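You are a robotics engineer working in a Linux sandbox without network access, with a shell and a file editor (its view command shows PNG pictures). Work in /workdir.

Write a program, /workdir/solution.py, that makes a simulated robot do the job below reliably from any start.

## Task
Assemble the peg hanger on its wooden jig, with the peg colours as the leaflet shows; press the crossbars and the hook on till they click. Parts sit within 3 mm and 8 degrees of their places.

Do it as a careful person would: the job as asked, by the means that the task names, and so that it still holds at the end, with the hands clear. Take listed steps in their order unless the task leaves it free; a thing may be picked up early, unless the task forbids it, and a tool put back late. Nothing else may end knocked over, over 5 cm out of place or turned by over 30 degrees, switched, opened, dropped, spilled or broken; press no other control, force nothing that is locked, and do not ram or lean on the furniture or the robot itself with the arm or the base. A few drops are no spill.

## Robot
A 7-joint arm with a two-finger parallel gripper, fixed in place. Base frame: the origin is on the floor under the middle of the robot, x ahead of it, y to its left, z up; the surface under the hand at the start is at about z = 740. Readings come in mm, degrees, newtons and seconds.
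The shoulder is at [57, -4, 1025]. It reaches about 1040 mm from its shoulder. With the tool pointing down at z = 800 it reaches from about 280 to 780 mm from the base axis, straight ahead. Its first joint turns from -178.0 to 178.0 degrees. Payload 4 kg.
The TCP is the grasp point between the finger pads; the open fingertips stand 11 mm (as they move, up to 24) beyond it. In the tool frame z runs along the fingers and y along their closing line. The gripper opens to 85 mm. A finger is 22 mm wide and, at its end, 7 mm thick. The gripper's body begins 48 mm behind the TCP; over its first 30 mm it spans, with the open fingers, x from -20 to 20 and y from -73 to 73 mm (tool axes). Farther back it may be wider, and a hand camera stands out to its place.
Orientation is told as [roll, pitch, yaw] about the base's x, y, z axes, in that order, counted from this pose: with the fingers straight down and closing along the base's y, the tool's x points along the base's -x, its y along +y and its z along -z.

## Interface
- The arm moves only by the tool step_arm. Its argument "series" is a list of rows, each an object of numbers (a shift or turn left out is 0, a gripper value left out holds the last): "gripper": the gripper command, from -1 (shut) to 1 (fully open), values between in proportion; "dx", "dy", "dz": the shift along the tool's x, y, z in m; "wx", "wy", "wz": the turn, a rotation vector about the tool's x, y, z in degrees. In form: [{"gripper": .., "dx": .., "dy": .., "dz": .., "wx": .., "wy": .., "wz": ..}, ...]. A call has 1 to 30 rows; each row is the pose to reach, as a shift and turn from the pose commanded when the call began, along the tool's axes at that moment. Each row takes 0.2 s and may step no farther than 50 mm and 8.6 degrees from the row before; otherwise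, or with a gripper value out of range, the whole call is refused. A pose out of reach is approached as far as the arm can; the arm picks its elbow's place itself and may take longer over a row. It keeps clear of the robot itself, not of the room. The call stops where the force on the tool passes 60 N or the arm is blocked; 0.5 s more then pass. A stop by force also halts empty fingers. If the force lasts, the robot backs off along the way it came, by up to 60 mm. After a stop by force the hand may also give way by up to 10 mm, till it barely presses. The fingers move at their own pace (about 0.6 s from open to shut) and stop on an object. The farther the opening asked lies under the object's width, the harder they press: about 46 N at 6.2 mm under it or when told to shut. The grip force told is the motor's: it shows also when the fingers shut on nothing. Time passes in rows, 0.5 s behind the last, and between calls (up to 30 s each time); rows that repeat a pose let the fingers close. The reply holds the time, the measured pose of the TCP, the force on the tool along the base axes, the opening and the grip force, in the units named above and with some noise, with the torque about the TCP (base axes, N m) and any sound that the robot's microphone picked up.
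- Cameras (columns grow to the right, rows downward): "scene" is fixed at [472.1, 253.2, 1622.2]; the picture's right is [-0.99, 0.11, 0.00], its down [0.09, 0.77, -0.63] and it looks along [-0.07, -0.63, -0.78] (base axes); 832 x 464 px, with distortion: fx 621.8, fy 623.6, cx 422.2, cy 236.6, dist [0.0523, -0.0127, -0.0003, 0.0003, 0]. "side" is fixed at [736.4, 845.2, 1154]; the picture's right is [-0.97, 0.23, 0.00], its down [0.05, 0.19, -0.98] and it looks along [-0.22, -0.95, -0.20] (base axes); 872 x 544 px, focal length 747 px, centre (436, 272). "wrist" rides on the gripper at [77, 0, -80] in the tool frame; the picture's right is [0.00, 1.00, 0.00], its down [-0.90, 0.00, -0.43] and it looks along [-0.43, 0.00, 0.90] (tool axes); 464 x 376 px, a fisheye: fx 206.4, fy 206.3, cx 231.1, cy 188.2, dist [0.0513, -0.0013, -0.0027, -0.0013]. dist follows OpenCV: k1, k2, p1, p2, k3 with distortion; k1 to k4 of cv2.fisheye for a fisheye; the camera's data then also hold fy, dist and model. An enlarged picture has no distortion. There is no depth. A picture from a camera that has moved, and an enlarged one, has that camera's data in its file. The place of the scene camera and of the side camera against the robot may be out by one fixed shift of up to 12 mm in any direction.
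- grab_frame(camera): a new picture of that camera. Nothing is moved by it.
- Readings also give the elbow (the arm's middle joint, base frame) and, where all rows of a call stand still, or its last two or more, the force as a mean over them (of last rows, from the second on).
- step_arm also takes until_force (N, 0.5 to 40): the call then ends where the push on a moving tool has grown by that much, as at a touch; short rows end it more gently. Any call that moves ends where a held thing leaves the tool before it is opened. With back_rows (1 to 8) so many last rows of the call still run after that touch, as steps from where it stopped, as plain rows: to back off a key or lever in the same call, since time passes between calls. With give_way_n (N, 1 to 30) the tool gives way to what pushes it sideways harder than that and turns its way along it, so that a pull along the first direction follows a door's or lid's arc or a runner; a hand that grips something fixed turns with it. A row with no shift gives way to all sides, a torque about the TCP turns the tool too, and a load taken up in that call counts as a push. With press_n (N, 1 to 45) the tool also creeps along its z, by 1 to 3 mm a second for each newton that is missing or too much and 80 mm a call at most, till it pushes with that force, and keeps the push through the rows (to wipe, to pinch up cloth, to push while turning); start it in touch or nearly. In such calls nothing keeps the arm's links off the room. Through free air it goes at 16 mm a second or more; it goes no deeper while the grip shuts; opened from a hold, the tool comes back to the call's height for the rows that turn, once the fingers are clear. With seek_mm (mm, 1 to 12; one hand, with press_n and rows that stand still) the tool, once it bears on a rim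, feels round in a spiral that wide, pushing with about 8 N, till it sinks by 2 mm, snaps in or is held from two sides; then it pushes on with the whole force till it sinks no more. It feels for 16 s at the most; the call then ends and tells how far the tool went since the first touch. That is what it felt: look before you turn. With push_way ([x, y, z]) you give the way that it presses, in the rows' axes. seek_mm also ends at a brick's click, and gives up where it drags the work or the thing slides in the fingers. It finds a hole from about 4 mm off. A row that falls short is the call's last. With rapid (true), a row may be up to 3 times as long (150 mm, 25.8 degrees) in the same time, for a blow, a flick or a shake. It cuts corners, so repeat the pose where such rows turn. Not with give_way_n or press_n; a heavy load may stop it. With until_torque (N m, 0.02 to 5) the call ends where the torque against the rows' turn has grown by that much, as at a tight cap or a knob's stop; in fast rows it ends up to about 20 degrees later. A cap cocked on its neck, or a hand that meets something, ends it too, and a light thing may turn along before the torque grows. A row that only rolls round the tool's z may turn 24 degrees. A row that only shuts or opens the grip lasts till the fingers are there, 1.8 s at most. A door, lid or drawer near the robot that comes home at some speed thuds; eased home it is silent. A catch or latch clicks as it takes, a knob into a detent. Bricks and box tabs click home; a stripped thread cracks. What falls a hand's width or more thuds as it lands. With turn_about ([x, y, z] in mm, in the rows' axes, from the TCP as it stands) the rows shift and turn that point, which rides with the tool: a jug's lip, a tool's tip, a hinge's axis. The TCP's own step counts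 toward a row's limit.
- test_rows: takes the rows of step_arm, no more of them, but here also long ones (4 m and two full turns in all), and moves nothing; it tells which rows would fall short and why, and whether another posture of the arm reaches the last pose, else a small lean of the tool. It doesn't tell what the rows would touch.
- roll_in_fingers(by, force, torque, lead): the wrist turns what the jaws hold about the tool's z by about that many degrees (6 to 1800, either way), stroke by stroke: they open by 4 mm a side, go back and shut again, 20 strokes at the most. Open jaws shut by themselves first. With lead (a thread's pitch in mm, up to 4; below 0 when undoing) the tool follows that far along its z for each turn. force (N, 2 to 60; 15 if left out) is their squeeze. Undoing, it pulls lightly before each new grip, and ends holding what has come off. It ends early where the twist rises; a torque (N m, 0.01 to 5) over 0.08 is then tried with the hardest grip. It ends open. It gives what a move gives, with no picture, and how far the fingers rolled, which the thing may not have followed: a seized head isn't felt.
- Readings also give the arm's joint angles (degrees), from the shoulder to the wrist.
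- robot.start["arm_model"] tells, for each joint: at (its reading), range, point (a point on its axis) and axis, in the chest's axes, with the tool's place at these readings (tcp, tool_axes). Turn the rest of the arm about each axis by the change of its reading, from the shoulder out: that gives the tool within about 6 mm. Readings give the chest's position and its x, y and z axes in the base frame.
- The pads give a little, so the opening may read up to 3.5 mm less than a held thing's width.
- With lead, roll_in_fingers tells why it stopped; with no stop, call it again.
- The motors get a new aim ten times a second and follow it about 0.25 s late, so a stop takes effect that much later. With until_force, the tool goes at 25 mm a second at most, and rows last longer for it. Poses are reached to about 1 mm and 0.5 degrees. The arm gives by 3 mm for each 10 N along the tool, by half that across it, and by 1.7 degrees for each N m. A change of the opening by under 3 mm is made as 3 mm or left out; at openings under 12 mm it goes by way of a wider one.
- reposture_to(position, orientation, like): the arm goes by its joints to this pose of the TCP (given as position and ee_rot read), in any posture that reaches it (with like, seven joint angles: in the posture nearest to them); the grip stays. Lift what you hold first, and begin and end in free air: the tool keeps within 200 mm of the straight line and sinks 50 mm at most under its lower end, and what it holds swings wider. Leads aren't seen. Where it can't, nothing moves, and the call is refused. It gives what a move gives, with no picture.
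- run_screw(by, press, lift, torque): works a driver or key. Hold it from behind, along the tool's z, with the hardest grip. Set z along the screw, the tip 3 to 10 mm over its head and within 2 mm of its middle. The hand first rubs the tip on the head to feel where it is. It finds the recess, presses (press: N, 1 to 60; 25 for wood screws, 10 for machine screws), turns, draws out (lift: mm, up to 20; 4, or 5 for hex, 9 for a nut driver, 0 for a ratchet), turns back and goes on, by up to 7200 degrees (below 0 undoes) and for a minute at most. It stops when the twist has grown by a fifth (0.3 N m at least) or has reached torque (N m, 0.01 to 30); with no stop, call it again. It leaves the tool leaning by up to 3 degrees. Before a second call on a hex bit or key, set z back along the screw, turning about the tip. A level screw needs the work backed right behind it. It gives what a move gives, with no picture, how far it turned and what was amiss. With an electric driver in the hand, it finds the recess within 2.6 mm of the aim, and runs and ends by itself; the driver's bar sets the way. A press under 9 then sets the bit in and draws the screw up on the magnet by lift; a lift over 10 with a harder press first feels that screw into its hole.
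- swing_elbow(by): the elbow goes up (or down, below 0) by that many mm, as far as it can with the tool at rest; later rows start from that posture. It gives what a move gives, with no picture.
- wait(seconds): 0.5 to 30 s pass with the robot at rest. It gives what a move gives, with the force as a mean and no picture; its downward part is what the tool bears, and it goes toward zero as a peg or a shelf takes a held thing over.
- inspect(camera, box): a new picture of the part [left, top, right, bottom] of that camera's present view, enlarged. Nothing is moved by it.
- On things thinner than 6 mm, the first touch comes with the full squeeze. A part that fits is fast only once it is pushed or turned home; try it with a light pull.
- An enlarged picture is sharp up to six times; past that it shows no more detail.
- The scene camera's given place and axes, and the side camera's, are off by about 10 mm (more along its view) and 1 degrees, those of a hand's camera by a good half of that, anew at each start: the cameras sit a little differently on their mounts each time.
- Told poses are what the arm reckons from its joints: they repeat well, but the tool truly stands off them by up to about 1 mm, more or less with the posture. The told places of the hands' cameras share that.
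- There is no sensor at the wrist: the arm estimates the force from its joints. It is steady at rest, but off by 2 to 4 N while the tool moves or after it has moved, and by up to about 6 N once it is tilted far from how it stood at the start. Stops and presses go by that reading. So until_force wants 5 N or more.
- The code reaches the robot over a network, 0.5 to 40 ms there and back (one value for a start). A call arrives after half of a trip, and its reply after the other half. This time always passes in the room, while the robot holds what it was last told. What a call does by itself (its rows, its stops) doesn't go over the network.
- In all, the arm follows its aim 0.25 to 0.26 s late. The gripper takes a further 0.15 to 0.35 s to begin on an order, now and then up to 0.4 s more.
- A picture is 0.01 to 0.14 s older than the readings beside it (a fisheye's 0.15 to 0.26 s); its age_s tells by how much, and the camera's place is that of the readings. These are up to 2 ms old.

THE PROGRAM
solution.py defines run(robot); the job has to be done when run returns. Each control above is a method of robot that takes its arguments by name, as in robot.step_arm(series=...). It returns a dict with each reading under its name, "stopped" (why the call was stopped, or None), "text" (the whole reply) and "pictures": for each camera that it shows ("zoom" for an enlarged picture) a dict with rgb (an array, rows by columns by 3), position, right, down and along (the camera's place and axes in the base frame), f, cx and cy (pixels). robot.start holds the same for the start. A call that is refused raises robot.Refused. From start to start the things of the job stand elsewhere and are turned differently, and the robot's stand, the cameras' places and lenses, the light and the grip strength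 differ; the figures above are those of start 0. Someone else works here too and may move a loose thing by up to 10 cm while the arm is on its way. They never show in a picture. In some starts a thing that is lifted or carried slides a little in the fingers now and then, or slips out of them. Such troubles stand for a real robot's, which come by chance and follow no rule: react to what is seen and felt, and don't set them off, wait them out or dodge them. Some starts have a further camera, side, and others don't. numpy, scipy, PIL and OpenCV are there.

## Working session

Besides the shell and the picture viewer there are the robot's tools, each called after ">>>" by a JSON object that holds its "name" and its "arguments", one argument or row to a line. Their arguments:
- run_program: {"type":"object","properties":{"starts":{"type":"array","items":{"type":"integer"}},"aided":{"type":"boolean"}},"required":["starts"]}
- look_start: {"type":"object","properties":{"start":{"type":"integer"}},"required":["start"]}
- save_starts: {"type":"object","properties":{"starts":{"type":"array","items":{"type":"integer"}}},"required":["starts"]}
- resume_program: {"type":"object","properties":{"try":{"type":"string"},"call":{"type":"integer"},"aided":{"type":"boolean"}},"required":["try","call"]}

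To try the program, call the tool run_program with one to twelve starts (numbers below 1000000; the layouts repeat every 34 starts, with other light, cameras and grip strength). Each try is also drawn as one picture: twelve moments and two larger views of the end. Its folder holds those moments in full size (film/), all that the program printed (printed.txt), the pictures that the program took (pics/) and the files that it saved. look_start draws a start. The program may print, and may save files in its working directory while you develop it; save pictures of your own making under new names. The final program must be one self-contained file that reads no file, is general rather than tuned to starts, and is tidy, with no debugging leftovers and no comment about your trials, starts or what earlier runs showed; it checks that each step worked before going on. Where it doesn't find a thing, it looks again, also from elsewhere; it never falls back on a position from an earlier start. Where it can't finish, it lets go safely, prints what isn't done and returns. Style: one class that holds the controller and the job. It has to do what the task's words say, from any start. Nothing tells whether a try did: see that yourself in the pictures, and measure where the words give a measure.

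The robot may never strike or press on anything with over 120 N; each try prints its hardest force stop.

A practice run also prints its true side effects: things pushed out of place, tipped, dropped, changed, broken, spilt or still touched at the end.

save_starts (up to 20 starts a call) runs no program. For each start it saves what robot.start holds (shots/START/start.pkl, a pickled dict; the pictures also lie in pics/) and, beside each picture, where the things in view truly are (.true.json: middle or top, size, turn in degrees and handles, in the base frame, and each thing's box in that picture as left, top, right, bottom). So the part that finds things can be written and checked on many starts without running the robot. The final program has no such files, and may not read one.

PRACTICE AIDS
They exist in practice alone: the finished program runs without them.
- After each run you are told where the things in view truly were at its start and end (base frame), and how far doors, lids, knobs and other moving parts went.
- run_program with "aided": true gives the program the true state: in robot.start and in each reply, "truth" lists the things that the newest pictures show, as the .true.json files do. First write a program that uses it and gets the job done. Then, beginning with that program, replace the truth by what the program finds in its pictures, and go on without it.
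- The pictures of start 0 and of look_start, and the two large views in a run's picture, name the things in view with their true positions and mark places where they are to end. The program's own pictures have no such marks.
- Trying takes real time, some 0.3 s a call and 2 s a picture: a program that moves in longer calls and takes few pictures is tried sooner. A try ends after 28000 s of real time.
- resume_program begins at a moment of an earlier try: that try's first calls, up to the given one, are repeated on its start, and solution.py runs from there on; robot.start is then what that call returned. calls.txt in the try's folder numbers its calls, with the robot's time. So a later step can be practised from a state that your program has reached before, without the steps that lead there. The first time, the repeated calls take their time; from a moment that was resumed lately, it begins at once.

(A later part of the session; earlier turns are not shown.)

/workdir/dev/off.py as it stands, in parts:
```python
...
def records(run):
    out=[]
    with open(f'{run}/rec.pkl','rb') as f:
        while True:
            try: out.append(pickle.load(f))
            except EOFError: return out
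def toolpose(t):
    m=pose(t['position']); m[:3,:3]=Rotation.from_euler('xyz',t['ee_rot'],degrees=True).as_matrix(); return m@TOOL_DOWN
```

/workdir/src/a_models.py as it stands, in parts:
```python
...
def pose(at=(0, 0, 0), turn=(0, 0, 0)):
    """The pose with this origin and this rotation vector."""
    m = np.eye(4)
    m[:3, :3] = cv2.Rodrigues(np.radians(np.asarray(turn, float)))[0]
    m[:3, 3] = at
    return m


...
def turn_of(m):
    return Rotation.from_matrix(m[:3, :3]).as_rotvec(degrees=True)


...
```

```bash
cd /workdir && cat src/e_plan.py src/f_handle.py src/z_end.py; cat dev/debug.py dev/build.py
```

```text
    # ------------------------------------------------------------------------------ planning

    def strain(self, tool, opening, obstacles, own):
        """What speaks against bringing the hand to a pose; infinite where it cannot be done."""
        way = [tool, backed(tool, HOVER), raised(tool, 45)]
        if slant(tool[:3, 2], -Z) > 56 or not all(self.reaches(m) for m in way):
            return np.inf
        fingers = finger_boxes(opening)
        hand = np.vstack([fingers, HAND_BOXES + np.outer([0, 1, 0, 0, 0], (4, 4, 4))])
        if corners(moved(tool, hand))[..., 2].min() < 0.2 or gap(moved(tool, fingers), own, 1) < 0.5:
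            return np.inf
        rooms = []
        for m in way + [backed(tool, d) for d in (4, 15, 35)] + [raised(tool, 20)]:
            rooms.append(gap(moved(m, hand), obstacles, 5))
            if rooms[-1] < 0.2:
                return np.inf
        arm = self.posture(tool)
        return (5 * (5 - min(rooms[1:])) + 0.3 * max(0, arm.span - 695)
                + 0.2 * max(0, abs(arm.roll) - 125) + 0.5 * max(0, 40 - arm.bend))

    def plans(self, thing, m, targets):
        """For each target that can be had, the best grip to take the thing there from m."""
        kind, obstacles, grips = thing.kind, self.obstacles(thing), []
        for site, side, tilt in itertools.product(kind.sites, (1, -1), TILTS):
            if abs(m[2, :3] @ site.across) < 0.35 and abs(tilt) <= site.most_tilt:
                grip = SimpleNamespace(site=site, side=side, tilt=tilt)
                tool = gripping(m, grip)
                grip.hold = inv(tool) @ m
                grip.cost = (site.cost + 0.5 * abs(tilt)
                             + self.strain(tool, site.opening, obstacles, moved(m, kind.boxes)))
                grips.append(grip)
        grips.sort(key=lambda grip: grip.cost)
        plans = []
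        for target, handicap in targets:
            best = SimpleNamespace(cost=np.inf)
            for grip in grips:
                if grip.cost + handicap >= best.cost:
                    break
                cost = grip.cost + handicap + self.strain(
                    target @ inv(grip.hold), grip.site.width + RELEASE, obstacles, NO_BOXES)
                if cost < best.cost:
                    best = SimpleNamespace(**{**vars(grip), "cost": cost, "target": target})
            plans += [best] * bool(best.cost < np.inf)
        return sorted(plans, key=lambda plan: plan.cost)

    def stopovers(self, thing, rest):
        """Poses in free places of the table, each with a handicap for the lack of room."""
        kind = thing.kind
        obstacles = np.vstack([self.obstacles(thing), boxes([block(135, 95, (0, 100))])])
        low, high = self.table[0] + 40, self.table[1] - 40
        spots = []
        for x, y in itertools.product(*(np.arange(b, a, -20) for a, b in zip(low, high))):
            room = gap(boxes([block(1, 1, (0, 150))], pose((x, y, 0))), obstacles, 110)
            span = self.posture(pose((x, y, 60)) @ TOOL_DOWN).span
            spots.append((0.2 * (110 - room) + 0.2 * abs(span - 580) * (span > 580), x, y))
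        chosen, targets = [], []
        for handicap, x, y in sorted(spots):
            if len(targets) > 36 or any(np.hypot(x - a, y - b) < 70 for a, b in chosen):
                continue
            chosen.append((x, y))
            for yaw in range(0, 360, 30):
                m = rested(kind, pose((x, y, 0), Z * yaw) @ rest @ pose(-kind.middle), 0)
                points = apply(m, kind.points)[:, :2]
                if (points > low - 30).all() and (points < high + 30).all() \
                        and gap(moved(m, kind.boxes), obstacles) > 14:
                    targets.append((m, handicap))
        return targets

    def detour(self, thing, m, seats, rests):
        """A move to a free place of the table from which the thing can go on to its seat."""
        for number, rest in enumerate(rests):
            for plan in self.plans(thing, m, self.stopovers(thing, rest))[:6]:
                if self.plans(thing, plan.target, seats) \
                        or self.detour(thing, plan.target, seats, rests[:min(number, 1)]):
                    return plan
        return None

    # ------------------------------------------------------------------------------ handling

    def measure(self, thing, spread, reach=5.0):
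        """The thing's pose as seen from where the hand is now."""
        view = self.look(apply(thing.pose, thing.kind.points))
        screens = np.vstack([self.obstacles(thing), moved(self.tool, self.body(self.opening))])
        m, support = self.fit(thing.kind, thing.pose, [view], spread, screens, reach)
        if support < 0.4:
            raise Trouble(f"the {thing.kind.name} is not where it should be")
        return m

    def check_hold(self):
        if not -4.5 < self.opening - self.held_width < 3:
            name, self.held = self.held.kind.name, None
            raise Trouble(f"the {name} is not in the fingers")

    def measure_grip(self):
        """Looks how the held thing sits in the fingers now."""
        self.check_hold()
        kind, expected = self.held.kind, self.tool @ self.grip
        view = self.look(apply(expected, kind.points), 12)
        m, support = self.fit(kind, expected, [view], IN_FINGERS, NO_BOXES, 6, self.tool)
        if support < 0.4:
            raise Trouble(f"the {kind.name} has shifted in the fingers")
        self.grip = inv(self.tool) @ m

    def pick(self, thing, plan):
        kind, site = thing.kind, plan.site
        self.travel(backed(gripping(thing.pose, plan), HOVER), site.opening)
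        thing.pose = self.measure(thing, thing.spread)
        tool = gripping(thing.pose, plan)
        self.settle(backed(tool, HOVER - 5), 0.4)
        floors = np.vstack([self.obstacles(thing), boxes([block(900, 900, (-10, 0))])])
        fingers = finger_boxes(site.width + 1)
        spare = next((d for d in (0.5, 1.0, 1.5)
                      if gap(moved(backed(tool, -d), fingers), floors, 1) < 0), None)
        met = self.feel(backed(tool, 8), 5)
        if not met:
            self.settle(backed(tool, 6), 0.3)
            met = self.feel(tool if spare is None else backed(tool, -spare - 3.5), 1.5)
        short = (inv(self.tool) @ tool)[2, 3]
        if met and short > 3:
            raise Trouble(f"the fingers met something near the {kind.name}")
        if met:
            tool = backed(tool, short + 0.4 + tip_reach(site.width) - tip_reach(site.opening))
        self.settle(tool, 0.3)
        self.set_fingers(0)
        self.held, self.held_width = thing, site.width
        self.grip = inv(self.tool) @ thing.pose
        self.grip[1, 3] -= apply(self.grip, site.at)[1]
        self.check_hold()
        self.settle(raised(self.tool, 40), 2)
        self.check_hold()

    def let_go(self):
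        """Opens the fingers a little and backs away from the held thing."""
        self.held.pose, self.held = self.tool @ self.grip, None
        self.set_fingers(self.held_width + RELEASE)
        self.settle(backed(self.tool, 12), 1)
        self.settle(backed(self.tool, HOVER - 12), 2)

    def set_down(self, target):
        """Sets the held thing down on the table."""
        thing = self.held
        self.travel(raised(target, 30) @ inv(self.grip))
        self.measure_grip()
        self.settle(raised(target, 6) @ inv(self.grip), 0.4)
        if self.feel(raised(target, -4) @ inv(self.grip), 1.0):
            self.settle(raised(self.tool, 0.4), 0.3)
        self.check_hold()
        self.let_go()
        thing.pose, thing.spread = rested(thing.kind, thing.pose, 0), RESTING

    def press(self):
        """Pushes down harder and harder till a click is heard or the force allowed is used up."""
        start, rest, pushed = self.tool, self.push, 0.0
        while not self.clicked and self.push - rest < 50 and pushed < 36:
            pushed += 2.5
            if self.step([raised(self.tool, -1.25)] + [raised(self.tool, -2.5)] * 2):
                return
        self.step([raised(self.tool, pushed - (start[2, 3] - self.tool[2, 3]))] * 2)

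    def press_home(self, thing):
        """Presses a thing on with the fingertips, one on each side of the tenon or pin."""
        place = thing.pose @ pose(Z * thing.kind.shoulder)
        tools = [backed(frame(place[:3, 3], side * place[:3, 1], -Z), tip_reach(10))
                 for side in (1, -1)]
        tool = min(tools, key=lambda m: abs(self.posture(m).roll))
        self.travel(backed(tool, HOVER), 10)
        self.settle(backed(tool, HOVER))
        self.feel(backed(tool, 12), 5)
        self.feel(backed(tool, -3), 1.5)
        self.press()
        self.settle(backed(tool, HOVER), 2)

    def insert(self, step, seat):
        """Brings the held thing into its seat, aiming anew each time that it meets a rim."""
        kind = step.kind
        self.travel(raised(seat, kind.entry + 10) @ inv(self.grip))
        for miss in ((0, 0), (0, 0), (0.9, 0), (-0.9, 0), (0, 0.9), (0, -0.9)):
            self.settle(raised(seat, kind.entry + 10) @ inv(self.grip), 0.3)
            self.measure_grip()
            base = self.measure(step.base, (1.5, 1.5, 0.05, 0.1, 0.1, 1), 3)
            target = pose((*miss, 0)) @ base @ inv(step.base.pose) @ seat
            self.settle(raised(target, kind.entry + 3) @ inv(self.grip))
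            self.clicked = False
            if not self.feel(raised(target, kind.entry - 5) @ inv(self.grip), 1.2):
                if not self.feel(raised(target, min(kind.entry - 6, 9)) @ inv(self.grip), 5):
                    self.feel(raised(target, -1.5) @ inv(self.grip), 1.2)
            self.check_hold()
            if (self.tool @ self.grip)[2, 3] - target[2, 3] < 4.5:
                return
        raise Trouble(f"the {kind.name} does not go into its seat")

    # ------------------------------------------------------------------------------ the job

    def steps(self, colours):
        """The leaflet's steps: the kind of part, its seat and the step that it builds on."""
        def step(kind, seat, on):
            return SimpleNamespace(kind=kind, seat=seat, on=on, thing=None)

        jig = SimpleNamespace(thing=Thing(JIG, np.eye(4), RESTING))
        spine = step(SPINE, pose(Z * CRADLE_FLOOR), jig)
        level = CRADLE_FLOOR + SPINE_HEIGHT
        bars = {x: step(CROSSBAR, pose((x, 0, level), Z * 90), spine) for x in BAR_PLACES}
        pegs = [step(kind, pose((x, y, level + BAR_HEIGHT - PEG_SHANK)), bars[x])
                for (x, y), kind in colours.items()]
        return [spine, *bars.values(), *pegs, step(HOOK, pose(Z * (level + BAR_HEIGHT)), spine)]

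    @staticmethod
    def seats(step):
        return [(step.seat @ turn, 0) for turn in step.kind.likes]

    def move_aside(self, thing, seats):
        plan = self.detour(thing, thing.pose, seats, thing.kind.rests)
        if plan is None:
            raise Trouble(f"there is no way to take the {thing.kind.name}")
        self.pick(thing, plan)
        self.set_down(plan.target)

    def do(self, step):
        kind, seats = step.kind, self.seats(step)
        step.base = step.on.thing
        for _ in range(4):
            loose = [thing for thing in self.things if thing.kind is kind and not thing.seated]
            if not loose:
                raise Trouble(f"no {kind.name} is to be found")
            ways = [(plan, thing) for thing in loose
                    for plan in self.plans(thing, thing.pose, seats)]
            if ways:
                break
            self.move_aside(loose[0], seats)
        else:
            raise Trouble(f"the {kind.name} cannot be turned the right way")
        plan, thing = min(ways, key=lambda way: way[0].cost)
        self.pick(thing, plan)
        self.insert(step, plan.target)
        if kind.clicks:
            self.press()
        self.let_go()
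        thing.pose = plan.target
        if kind.clicks and not self.clicked:
            self.press_home(thing)
        m = self.measure(thing, (0.5, 0.5, 3, 1, 1, 3))
        if distance(m, plan.target) > 2.2 or (kind.clicks and not self.clicked):
            raise Trouble(f"the {kind.name} is not home")
        thing.seated, step.thing = True, thing

    def assemble(self):
        self.find_jig()
        self.survey()
        steps = self.steps(self.read_leaflet())
        for hook in [thing for thing in self.things if thing.kind is HOOK]:
            if gap(moved(hook.pose, HOOK.boxes), boxes([block(125, 90, (0, 100))])) < 25:
                self.move_aside(hook, self.seats(steps[-1]))
        for step in steps:
            self.do(step)


def run(robot):
    Assembler(robot).assemble()


# ================================================================ development only
import sys, pickle, time, os, traceback
np.set_printoptions(suppress=True, linewidth=200, precision=2)
class Rec:
    def __init__(s, r):
        s.r, s.start, s.Refused, s.f, s.n, s.np = r, r.start, r.Refused, open('rec.pkl', 'wb'), 0, 0
        s.save('start', {}, r.start)
    def save(s, name, kw, o):
        o = dict(o)
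        if 'pictures' in o: o['pictures'] = {k: dict(p, rgb=cv2.imencode('.png', p['rgb'])[1]) for k, p in o['pictures'].items()}
        pickle.dump((name, kw, o), s.f); s.f.flush()
    def __getattr__(s, name):
        def call(**kw):
            o = getattr(s.r, name)(**kw); s.n += 1; s.save(name, kw, o); return o
        return call
def fmt(m): return f'{np.round(m[:3,3],1)}{np.round(turn_of(m),1)}'
def tfmt(m): return f'{np.round(m[:3,3],1)} psi {angle(Y,m[:3,1],Z):.0f} lean {slant(m[:3,2],-Z):.0f}'
class Dev(Assembler):
    nfit = 0; save_fits = True
    def log(s, *a): print(f'#{s.robot.n}', *a, file=LOG, flush=True)
    def step(s, poses, opening=None, **o):
        r = super().step(poses, opening, **o); t = s.text
        extra = [l for l in t.split('\n') if l.split(':')[0] not in ('clock','position','ee_rot','wrist_force','wrist_torque','opening','finger_force','joint angles','elbow','chest position','chest axes','mean force',"joints allow a turn about the tool's z of")]
        s.log(f' step{len(poses)}', '' if opening is None else f'g{opening:.0f}', o or '', tfmt(s.tool), 'err', np.round(s.tool[:3,3]-poses[-1][:3,3],1), round(norm(turn_of(inv(s.tool)@poses[-1])),1), 'F', np.round(s.last['wrist_force']).astype(int), 'op', s.opening, r or '', extra or '')
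        return r
    def note(s, reply):
        s.text = reply['text']; s.last = reply; return super().note(reply)
    def fit(s, kind, guess, views, spread, screens, reach=5.0, axes=np.eye(4), calibrate=False):
        m, sup = super().fit(kind, guess, views, spread, screens, reach, axes, calibrate)
        s.nfit += 1
        s.log(f' fit{s.nfit} {kind.name} v{len(views)} sup {sup:.2f}', fmt(inv(axes) @ m), 'd', np.round(apply(inv(axes) @ m, kind.middle) - apply(inv(axes) @ guess, kind.middle), 1), np.round(turn_of(inv(axes) @ m @ inv(guess) @ axes), 1))
        if s.save_fits and len(views) <= 2:
            v = views[-1]; im = v.rgb[:, :, ::-1].clip(0, 255).astype(np.uint8).copy(); p, sp, n = s.outline(kind, m, v, screens)
            if len(sp):
                o, g = s.edges(v, kind.colour, sp, n, 3)
                for (x, y), gg in zip(sp, g & (abs(o) < 1.5)): cv2.circle(im, (int(round(x)), int(round(y))), 0 if gg else 1, (0, 255, 0) if gg else (255, 0, 255), -1)
            cv2.imwrite(f'{OUT}fit{s.nfit}.jpg', im)
        return m, sup
OUT = ''
def run(robot):
    global LOG
    LOG = open('log.txt', 'w'); job = Dev(Rec(robot)); t = time.process_time()
    try: MAIN(job)
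    except Exception: print(' < '.join(f'{f.name}:{f.lineno}' for f in traceback.extract_tb(sys.exc_info()[2])[:1:-1]), repr(sys.exc_info()[1]))
    print('calls', job.robot.n, 'cpu', round(time.process_time() - t), 'clock', job.last['clock'])
import sys,glob
src=''.join(open(f).read() for f in sorted(glob.glob('src/*.py')))
mode=sys.argv[1] if len(sys.argv)>1 else 'dev'
if mode!='final':
    src+=open('dev/debug.py').read()
    src+=open(sys.argv[2]).read() if len(sys.argv)>2 else 'def MAIN(job): job.assemble()\n'
compile(src,'solution.py','exec'); open('solution.py','w').write(src); print(len(src.split('\n')),'lines')
import ast,builtins,re
tree=ast.parse(src); names=set(dir(builtins))
for n in ast.walk(tree):
    if isinstance(n,ast.Name) and isinstance(n.ctx,ast.Store): names.add(n.id)
    elif isinstance(n,(ast.FunctionDef,ast.ClassDef)): names.add(n.name)
    elif isinstance(n,ast.arg): names.add(n.arg)
    elif isinstance(n,ast.alias): names.add((n.asname or n.name).split('.')[0])
    elif isinstance(n,ast.ExceptHandler): names.add(n.name)
print('unknown names',{n.id for n in ast.walk(tree) if isinstance(n,ast.Name)}-names)
attrs={n.attr for n in ast.walk(tree) if isinstance(n,ast.Attribute) and isinstance(n.value,ast.Name) and n.value.id=='self'}
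have={n.attr for n in ast.walk(tree) if isinstance(n,ast.Attribute) and isinstance(n.ctx,ast.Store)}|names
print('unknown attrs',attrs-have)
```

```bash
cd /workdir && ls runs/013_start0 | head -30; tail -n 52 runs/013_start0/log.txt | cut -c1-190; cat dev/off.py
```

```text
calls.txt
film
film.png
fit16.jpg
fit17.jpg
fit18.jpg
fit19.jpg
fit20.jpg
fit21.jpg
fit22.jpg
fit23.jpg
log.txt
pics
printed.txt
rec.pkl
solution.py
#98  fit22 spine v1 sup 0.91 [-0.1 -0.1 70. ][ 0.   0.  -0.3] d [-0.1 -0.1 -0. ] [ 0.   0.  -0.3]
#99  step2   [ 75.6  -1.1 128.6] psi 90 lean 0 err [ 0.5 -0.4  0.1] F [1.2, 0.1, -1.2] op 18.8 46.2 t 128.9  ["joints allow a turn about the tool's z of: [220.0, -220.0]"]
#100  step2   [ 74.9  -0.3 128.9] psi 89 lean 0 err [-0.2  0.4  0.4] F [2.1, 0.6, -1.4] op 18.8 46.2 t 129.8  ["joints allow a turn about the tool's z of: [220.0, -220.0]"]
#101  step2   [ 75.4  -0.6 128.4] psi 90 lean 0 err [ 0.2  0.1 -0.1] F [0.0, -0.3, -1.2] op 18.8 46.1 t 130.8  ["joints allow a turn about the tool's z of: [220.0, -220.0]"]
#102  step2   [ 75.1  -1.1 128.5] psi 90 lean 0 err [ 0.  -0.4  0. ] F [0.1, -0.4, -1.7] op 18.8 45.4 t 131.7  ["joints allow a turn about the tool's z of: [220.0, -220.0]"]
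#103  step8  {'until_force': 8} [ 74.3  -0.9 119.9] psi 90 lean 0 err [-0.8 -0.3 -0.6] F [-0.6, 2.1, -0.1] op 18.8 45.8 t 133.8  ["joints allow a turn about the tool's z of: [220.0, -220.0]"
#104  step2  {'until_force': 8} [ 76.   -0.4 116.4] psi 90 lean 0 err [0.9 0.3 0.9] F [0.0, 1.1, 1.4] op 18.8 46.0 t 134.7  ["joints allow a turn about the tool's z of: [220.0, -220.0]"]
#105  step11  {'until_force': 8} [ 75.2  -1.  108.2] psi 89 lean 0 err [ 0.1 -0.3  3.2] F [-1.4, 1.2, 6.5] op 18.8 45.5 t 137.4  ["joints allow a turn about the tool's z of: [220.0, -220.0]"
#106  step3   [ 75.2  -1.  108.1] psi 89 lean 0 err [-0.  -0.   2.4] F [-2.6, 2.6, 11.5] op 18.8 46.1 t 138.5  ["joints allow a turn about the tool's z of: [220.0, -220.0]"]
#107  step3   [ 75.1  -0.9 108. ] psi 89 lean 0 err [-0.1  0.1  2.4] F [-3.5, 3.4, 14.8] op 18.8 45.7 t 139.6  ["joints allow a turn about the tool's z of: [220.0, -220.0]"]
#108  step3   [ 74.9  -0.8 106.9] psi 89 lean 1 err [-0.3  0.1  1.4] F [-5.1, 4.7, 18.0] op 18.8 46.1 t 140.8  ["joints allow a turn about the tool's z of: [220.0, -220.0]", 'heard: snap']
#109  step3   [ 74.9  -0.8 106.8] psi 89 lean 1 err [-0.  -0.   2.4] F [-5.1, 5.4, 21.4] op 18.8 45.5 t 141.9  ["joints allow a turn about the tool's z of: [220.0, -220.0]"]
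#110  step3   [ 74.9  -0.7 106.8] psi 89 lean 1 err [0.1 0.1 2.5] F [-6.9, 6.5, 26.0] op 18.8 45.9 t 143.0  ["joints allow a turn about the tool's z of: [220.0, -220.0]"]
#111  step3   [ 74.9  -0.7 106.7] psi 89 lean 1 err [-0.  -0.   2.4] F [-8.2, 7.3, 29.8] op 18.8 45.8 t 144.1  ["joints allow a turn about the tool's z of: [220.0, -220.0]"]
#112  step3   [ 74.9  -0.7 106.7] psi 89 lean 1 err [0.  0.  2.5] F [-9.1, 8.5, 35.0] op 18.8 45.7 t 145.2  ["joints allow a turn about the tool's z of: [220.0, -220.0]"]
#113  step3   [ 74.9  -0.8 106.6] psi 89 lean 1 err [-0.1 -0.1  2.4] F [-9.8, 9.1, 38.0] op 18.8 45.3 t 146.3  ["joints allow a turn about the tool's z of: [220.0, -220.0]"]
#114  step3   [ 74.9  -1.4 105. ] psi 89 lean 1 err [ 0.  -0.6  0.9] F [-8.8, 8.5, 38.7] op 18.8 45.4 t 147.4  ["joints allow a turn about the tool's z of: [220.0, -220.0]"]
#115  step3   [ 74.9  -1.8 103.3] psi 89 lean 1 err [ 0.  -0.4  0.8] F [-8.3, 7.0, 40.0] op 18.8 45.6 t 148.5  ["joints allow a turn about the tool's z of: [220.0, -220.0]"]
#116  step3   [ 74.8  -1.9 103.3] psi 89 lean 1 err [-0.1 -0.1  2.5] F [-9.4, 8.1, 44.1] op 18.8 45.4 t 149.7  ["joints allow a turn about the tool's z of: [220.0, -220.0]"]
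#117  step3   [ 74.8  -1.9 103.3] psi 89 lean 1 err [0.  0.  2.5] F [-10.5, 9.2, 49.3] op 18.8 45.6 t 150.8  ["joints allow a turn about the tool's z of: [220.0, -220.0]"]
#118  step3   [ 74.8  -1.9 103.3] psi 89 lean 1 err [0.  0.  2.5] F [-11.3, 10.1, 52.5] op 18.8 45.8 t 151.9  ["joints allow a turn about the tool's z of: [220.0, -220.0]"]
#119  step3   [ 74.8  -1.9 103.3] psi 89 lean 1 err [0.  0.  2.5] F [-12.5, 11.3, 57.7] op 18.8 46.2 t 153.0  ["joints allow a turn about the tool's z of: [220.0, -220.0]"]
#120  step2   [ 74.7  -1.9 103.2] psi 89 lean 1 err [ -0.1  -0.1 -30.2] F [-1.2, 0.6, 7.7] op 18.8 45.7 t 153.9 fell short ["joints allow a turn about the tool's z of: [220.0, -220.0]", 'hea
#121  step4 g27  [ 74.7  -1.9 103.3] psi 89 lean 1 err [0.  0.  0.1] F [-0.5, -0.5, 1.0] op 27.1 0.1 t 156.0  ['mean force: [-0.52, -0.55, 1.11]', "joints allow a turn about the tool's z of:
#122  step2   [ 74.4  -1.2 112.4] psi 89 lean 1 err [-0.3  0.6 -2.9] F [-1.1, -0.8, -1.0] op 27.1 0.0 t 156.9  ["joints allow a turn about the tool's z of: [220.0, -220.0]"]
#123  step2   [ 75.5  -1.7 114.2] psi 89 lean 1 err [ 0.8  0.1 -1.1] F [-1.9, 0.0, -2.3] op 27.1 0.1 t 157.8  ["joints allow a turn about the tool's z of: [220.0, -220.0]"]
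#124  step2   [ 73.8  -1.6 115.5] psi 89 lean 1 err [-0.9  0.2  0.2] F [-0.1, -0.5, -2.1] op 27.1 0.0 t 158.8  ["joints allow a turn about the tool's z of: [220.0, -220.0]"]
#125  step4   [ 74.   -1.6 174.1] psi 89 lean 0 err [ 0.2 -0.7  0.6] F [0.6, 0.7, -3.4] op 27.1 0.0 t 160.1  ["joints allow a turn about the tool's z of: [210.0, -210.0]"]
#126  step3 g10  [ 75.1  -0.3 181.5] psi 90 lean 0 err [ 0.1 -0.3 -0.6] F [0.3, -1.1, -1.5] op 10.6 0.1 t 161.2  ['mean force: [0.21, -1.09, -1.4]', "joints allow a turn about the tool's z o
#127  step2   [ 75.2  -0.3 182.6] psi 90 lean 0 err [ 0.2 -0.3  0.5] F [1.0, -0.1, -1.7] op 10.6 0.2 t 162.1  ["joints allow a turn about the tool's z of: [210.0, -210.0]"]
#128  step2   [ 74.6   0.6 181.4] psi 90 lean 0 err [-0.4  0.6 -0.7] F [0.7, -1.5, 0.0] op 10.6 0.0 t 163.0  ["joints allow a turn about the tool's z of: [210.0, -210.0]"]
#129  step2   [ 75.1  -0.3 182.7] psi 90 lean 0 err [ 0.1 -0.3  0.6] F [0.5, -1.1, -1.5] op 10.6 0.2 t 163.9  ["joints allow a turn about the tool's z of: [210.0, -210.0]"]
#130  step2   [ 75.1  -0.3 181.3] psi 90 lean 0 err [ 0.1 -0.3 -0.8] F [-0.6, -0.8, -1.1] op 10.6 0.0 t 164.8  ["joints allow a turn about the tool's z of: [210.0, -210.0]"]
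#131  step13  {'until_force': 8} [ 74.9   1.2 124.2] psi 90 lean 0 err [-0.1  1.2  0.1] F [-1.3, -0.5, 0.6] op 10.6 0.1 t 168.0  ["joints allow a turn about the tool's z of: [220.0, -220.0]"
#132  step12  {'until_force': 8} [ 75.   -0.2 111.7] psi 90 lean 0 err [-0.  -0.2  2.6] F [1.0, 0.1, 4.5] op 10.6 0.1 t 170.9  ["joints allow a turn about the tool's z of: [220.0, -220.0]"]
#133  step3   [ 74.9  -0.3 111.6] psi 90 lean 0 err [-0.1 -0.1  2.4] F [0.2, 0.7, 7.9] op 10.6 0.1 t 172.0  ["joints allow a turn about the tool's z of: [220.0, -220.0]"]
#134  step3   [ 74.9  -0.3 111.6] psi 90 lean 0 err [0.  0.  2.5] F [-0.9, 2.0, 12.8] op 9.9 0.0 t 173.1  ["joints allow a turn about the tool's z of: [220.0, -220.0]"]
#135  step3   [ 74.9  -0.3 111.6] psi 90 lean 0 err [0.  0.  2.5] F [-1.7, 2.8, 16.3] op 9.9 0.0 t 174.2  ["joints allow a turn about the tool's z of: [220.0, -220.0]"]
#136  step3   [ 74.9  -0.3 111.6] psi 90 lean 0 err [0.  0.  2.5] F [-2.9, 4.0, 21.2] op 10.6 0.0 t 175.3  ["joints allow a turn about the tool's z of: [220.0, -220.0]"]
#137  step3   [ 74.9  -0.3 111.6] psi 90 lean 0 err [0.  0.  2.5] F [-3.6, 4.8, 24.6] op 10.6 0.1 t 176.4  ["joints allow a turn about the tool's z of: [220.0, -220.0]"]
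#138  step3   [ 74.9  -0.4 111.6] psi 90 lean 0 err [ 0.  -0.1  2.5] F [-4.8, 6.8, 29.5] op 10.6 0.1 t 177.6  ["joints allow a turn about the tool's z of: [220.0, -220.0]"]
#139  step3   [ 75.   -0.4 111.6] psi 90 lean 0 err [0.1 0.1 2.5] F [-5.6, 7.7, 32.6] op 10.6 0.2 t 178.7  ["joints allow a turn about the tool's z of: [220.0, -220.0]"]
#140  step3   [ 75.   -0.4 111.5] psi 90 lean 0 err [-0.  -0.   2.4] F [-6.8, 8.9, 37.7] op 10.6 0.1 t 179.8  ["joints allow a turn about the tool's z of: [220.0, -220.0]"]
#141  step3   [ 75.   -0.4 111.5] psi 90 lean 0 err [0.  0.  2.5] F [-7.5, 9.7, 40.9] op 10.6 0.7 t 180.9  ["joints allow a turn about the tool's z of: [220.0, -220.0]"]
#142  step3   [ 75.1  -0.4 111.5] psi 90 lean 0 err [ 0.1 -0.1  2.5] F [-8.7, 10.9, 45.9] op 10.6 1.1 t 182.0  ["joints allow a turn about the tool's z of: [220.0, -220.0]"]
#143  step3   [ 75.1  -0.4 111.5] psi 90 lean 0 err [0.  0.  2.5] F [-9.5, 11.8, 49.1] op 10.6 0.9 t 183.1  ["joints allow a turn about the tool's z of: [220.0, -220.0]"]
#144  step3   [ 75.1  -0.4 111.5] psi 90 lean 0 err [0.1 0.1 2.5] F [-10.7, 13.0, 54.1] op 10.6 1.6 t 184.2  ["joints allow a turn about the tool's z of: [220.0, -220.0]"]
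#145  step3   [ 75.1  -0.4 111.5] psi 90 lean 0 err [0.  0.  2.5] F [-11.4, 13.8, 57.4] op 10.6 1.8 t 185.3  ["joints allow a turn about the tool's z of: [220.0, -220.0]"]
#146  step2   [ 75.   -0.5 111.6] psi 90 lean 0 err [ -0.1  -0.1 -32.2] F [0.5, 1.5, 4.4] op 10.6 0.0 t 186.3 fell short ["joints allow a turn about the tool's z of: [220.0, -220.0]"]
#147  step5   [ 74.5   0.3 179.8] psi 90 lean 0 err [-0.5  0.3 -2.3] F [-0.4, 0.0, -2.1] op 10.6 0.2 t 187.8  ["joints allow a turn about the tool's z of: [210.0, -210.0]"]
#148  step2   [ 75.3   0.1 182.1] psi 90 lean 0 err [0.3 0.1 0. ] F [0.2, 0.6, -2.3] op 10.6 0.1 t 188.7  ["joints allow a turn about the tool's z of: [210.0, -210.0]"]
#149  fit23 crossbar v1 sup 0.96 [74.8 -0.4 80.9][-0.4  0.4 89.3] d [-0.2 -0.4  0.9] [-0.5 -0.  -0.7]
import sys,pickle,glob,time,json,os
exec(compile(''.join(open(f).read() for f in sorted(glob.glob('src/*.py'))),'src','exec'))
np.set_printoptions(suppress=True,linewidth=200,precision=2)
sys.path.insert(0,'dev'); from geo import tile
def job_of(run):
    s=int(run.split('start')[1])%34
    j=Assembler(SimpleNamespace(start=pickle.load(open(f'shots/{s}/start.pkl','rb'))))
    j.origin,j.mount,j.shoulder,V,j.tool=pickle.load(open(f'{run}/survey.pkl','rb'))
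    for v in V: v.rgb=v.rgb.astype(np.float32)
    j.fixtures['jig']=JIG_BOXES
    return j,V
def overlay(j,kind,m,v,screens=NO_BOXES,im=None):
    if im is None: im=v.rgb[:,:,::-1].clip(0,255).astype(np.uint8).copy()
    p,s,n=j.outline(kind,m,v,screens)
    if len(s):
        o,g=j.edges(v,kind.colour,s,n,3)
        for (x,y),gg in zip(s,g&(abs(o)<1.5)): cv2.circle(im,(int(round(x)),int(round(y))),0 if gg else 1,(0,255,0) if gg else (255,0,255),-1)
    return im
def records(run):
    out=[]
    with open(f'{run}/rec.pkl','rb') as f:
        while True:
            try: out.append(pickle.load(f))
            except EOFError: return out
def toolpose(t):
    m=pose(t['position']); m[:3,:3]=Rotation.from_euler('xyz',t['ee_rot'],degrees=True).as_matrix(); return m@TOOL_DOWN
```

```bash
cd /workdir && cat > /tmp/a.py <<'E'
exec(open('dev/off.py').read())
R=records('runs/013_start0')
for i,(n,k,o) in enumerate(R):
    if 'heard' in o['text'] or o.get('stopped'): print(i,n,{a:b for a,b in o.items() if a in('heard','stopped')}, [l for l in o['text'].split('\n') if 'heard' in l])
print(R[108][2].keys())
# tracked error
cmd=toolpose(R[0][2])
for i,(n,k,o) in enumerate(R[1:106],1):
    if n!='step_arm': continue
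    r=k['series'][-1]; cmd=cmd@pose([r['dx']*1000,r['dy']*1000,r['dz']*1000],[r['wx'],r['wy'],r['wz']])
    t=toolpose(o)
    if i>58: print(i,len(k['series']),k.get('until_force',''),np.round(t[:3,3]-cmd[:3,3],1),np.round(turn_of(t@inv(cmd)),1),o['stopped'] or '')
E
python /tmp/a.py
```

```text
108 step_arm {'stopped': None, 'heard': 'snap'} ['heard: snap']
120 step_arm {'stopped': None, 'heard': 'pop'} ['heard: pop']
121 step_arm {'stopped': None, 'heard': 'snap'} ['heard: snap']
dict_keys(['stopped', 'text', 'clock', 'position', 'ee_rot', 'wrist_force', 'wrist_torque', 'opening', 'finger_force', 'joint angles', 'elbow', "joints allow a turn about the tool's z of", 'chest position', 'chest axes', 'heard', 'pictures'])
59 2  [-0.4  0.  -0.3] [-0.1  0.2  0.1] 
60 2  [-0.   0.3 -0.6] [-0.2 -0.   0.1] 
63 2  [ 0.2  0.1 -0.4] [ 0.1 -0.1 -0.2] 
64 2  [-0.4  0.2 -0.3] [-0.1 -0.  -0.1] 
65 2  [ 0.2 -0.1 -0.2] [-0.3 -0.   0. ] 
66 2  [-0.3 -0.2 -0.3] [-0.  -0.1  0.2] 
67 8 8 [-0.2  0.5 -0.5] [-0.2 -0.1  0.2] 
68 2 8 [-0.1  0.3 -1. ] [-0.4 -0.1  0.2] 
69 4 8 [-0.1  0.3  0.5] [-0.  -0.2 -0.1] 
70 4  [-0.1  0.1 -0.5] [-0.  -0.2 -0.1] 
71 2  [-0.5  0.1 -0.6] [-0.  -0.2 -0.1] 
72 4  [-0.2  0.2 -0.4] [-0.  -0.2 -0.1] 
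74 17  [ 0.1 -0.1 -0.6] [-0.1  0.2 -0.1] 
76 2  [-0.5  0.6 -0.9] [-0.2 -0.   0. ] 
77 2  [-0.4 -0.3 -1.1] [-0.3 -0.3  0.1] 
78 2  [-0.2 -0.  -1. ] [-0.3  0.1  0.2] 
79 2  [ 0.3 -0.2 -0.3] [-0.1  0.1 -0. ] 
80 13 8 [-0.6 -0.  -1. ] [-0.3  0.2 -0.2] 
81 2  [-0.2 -0.1 -0.8] [-0.   0.2  0. ] 
82 2  [ 0.2 -0.  -0.4] [-0.2  0.2 -0.2] 
83 2  [-0.6  0.1 -0.9] [0.1 0.2 0.1] 
84 2  [-0.2 -0.2 -0.4] [-0.2 -0.2 -0.1] 
85 6 8 [-0.1 -0.4 -0.6] [ 0.  -0.2  0.2] 
86 2  [-0.2 -0.4 -0.8] [-0.2 -0.1 -0. ] 
87 2  [-0.2 -0.4 -1. ] [-0.4 -0.  -0.3] 
88 2  [-0.1  0.  -1.5] [-0.1 -0.   0. ] 
89 2  [-0.3 -0.4 -0.5] [-0.3 -0.  -0.1] 
90 4  [-0.3 -0.4 -0.5] [-0.3 -0.  -0.1] 
91 4  [-0.4 -0.2 -0.8] [-0.3 -0.  -0.1] 
92 12  [ 0.1  0.3 -0.3] [-0.2 -0.1 -0.1] 
93 2  [-0.4 -0.5 -0.4] [-0.1 -0.2 -0.1] 
94 2  [ 0.3  0.1 -0.6] [-0.1 -0.3 -0. ] 
95 2  [-0.4 -0.2 -0.8] [-0.  -0.4 -0. ] 
96 2  [-0.4  0.  -0.8] [-0.4  0.1  0. ] 
99 2  [ 0.2  0.  -0.7] [-0.2  0.1  0.2] 
100 2  [-0.2  0.1 -0.3] [-0.1  0.  -0.1] 
101 2  [-0.1  0.4 -0.3] [-0.3  0.1  0.1] 
102 2  [ 0.2  0.1 -0.3] [-0.4  0.1  0.2] 
103 8 8 [-0.2 -0.7 -0.9] [-0.1  0.1  0.2] 
104 2 8 [0.2 0.1 0. ] [-0.3  0.1  0.3] 
105 11 8 [ 0.5 -0.1  3.3] [-0.4  0.1 -0.2] 
```

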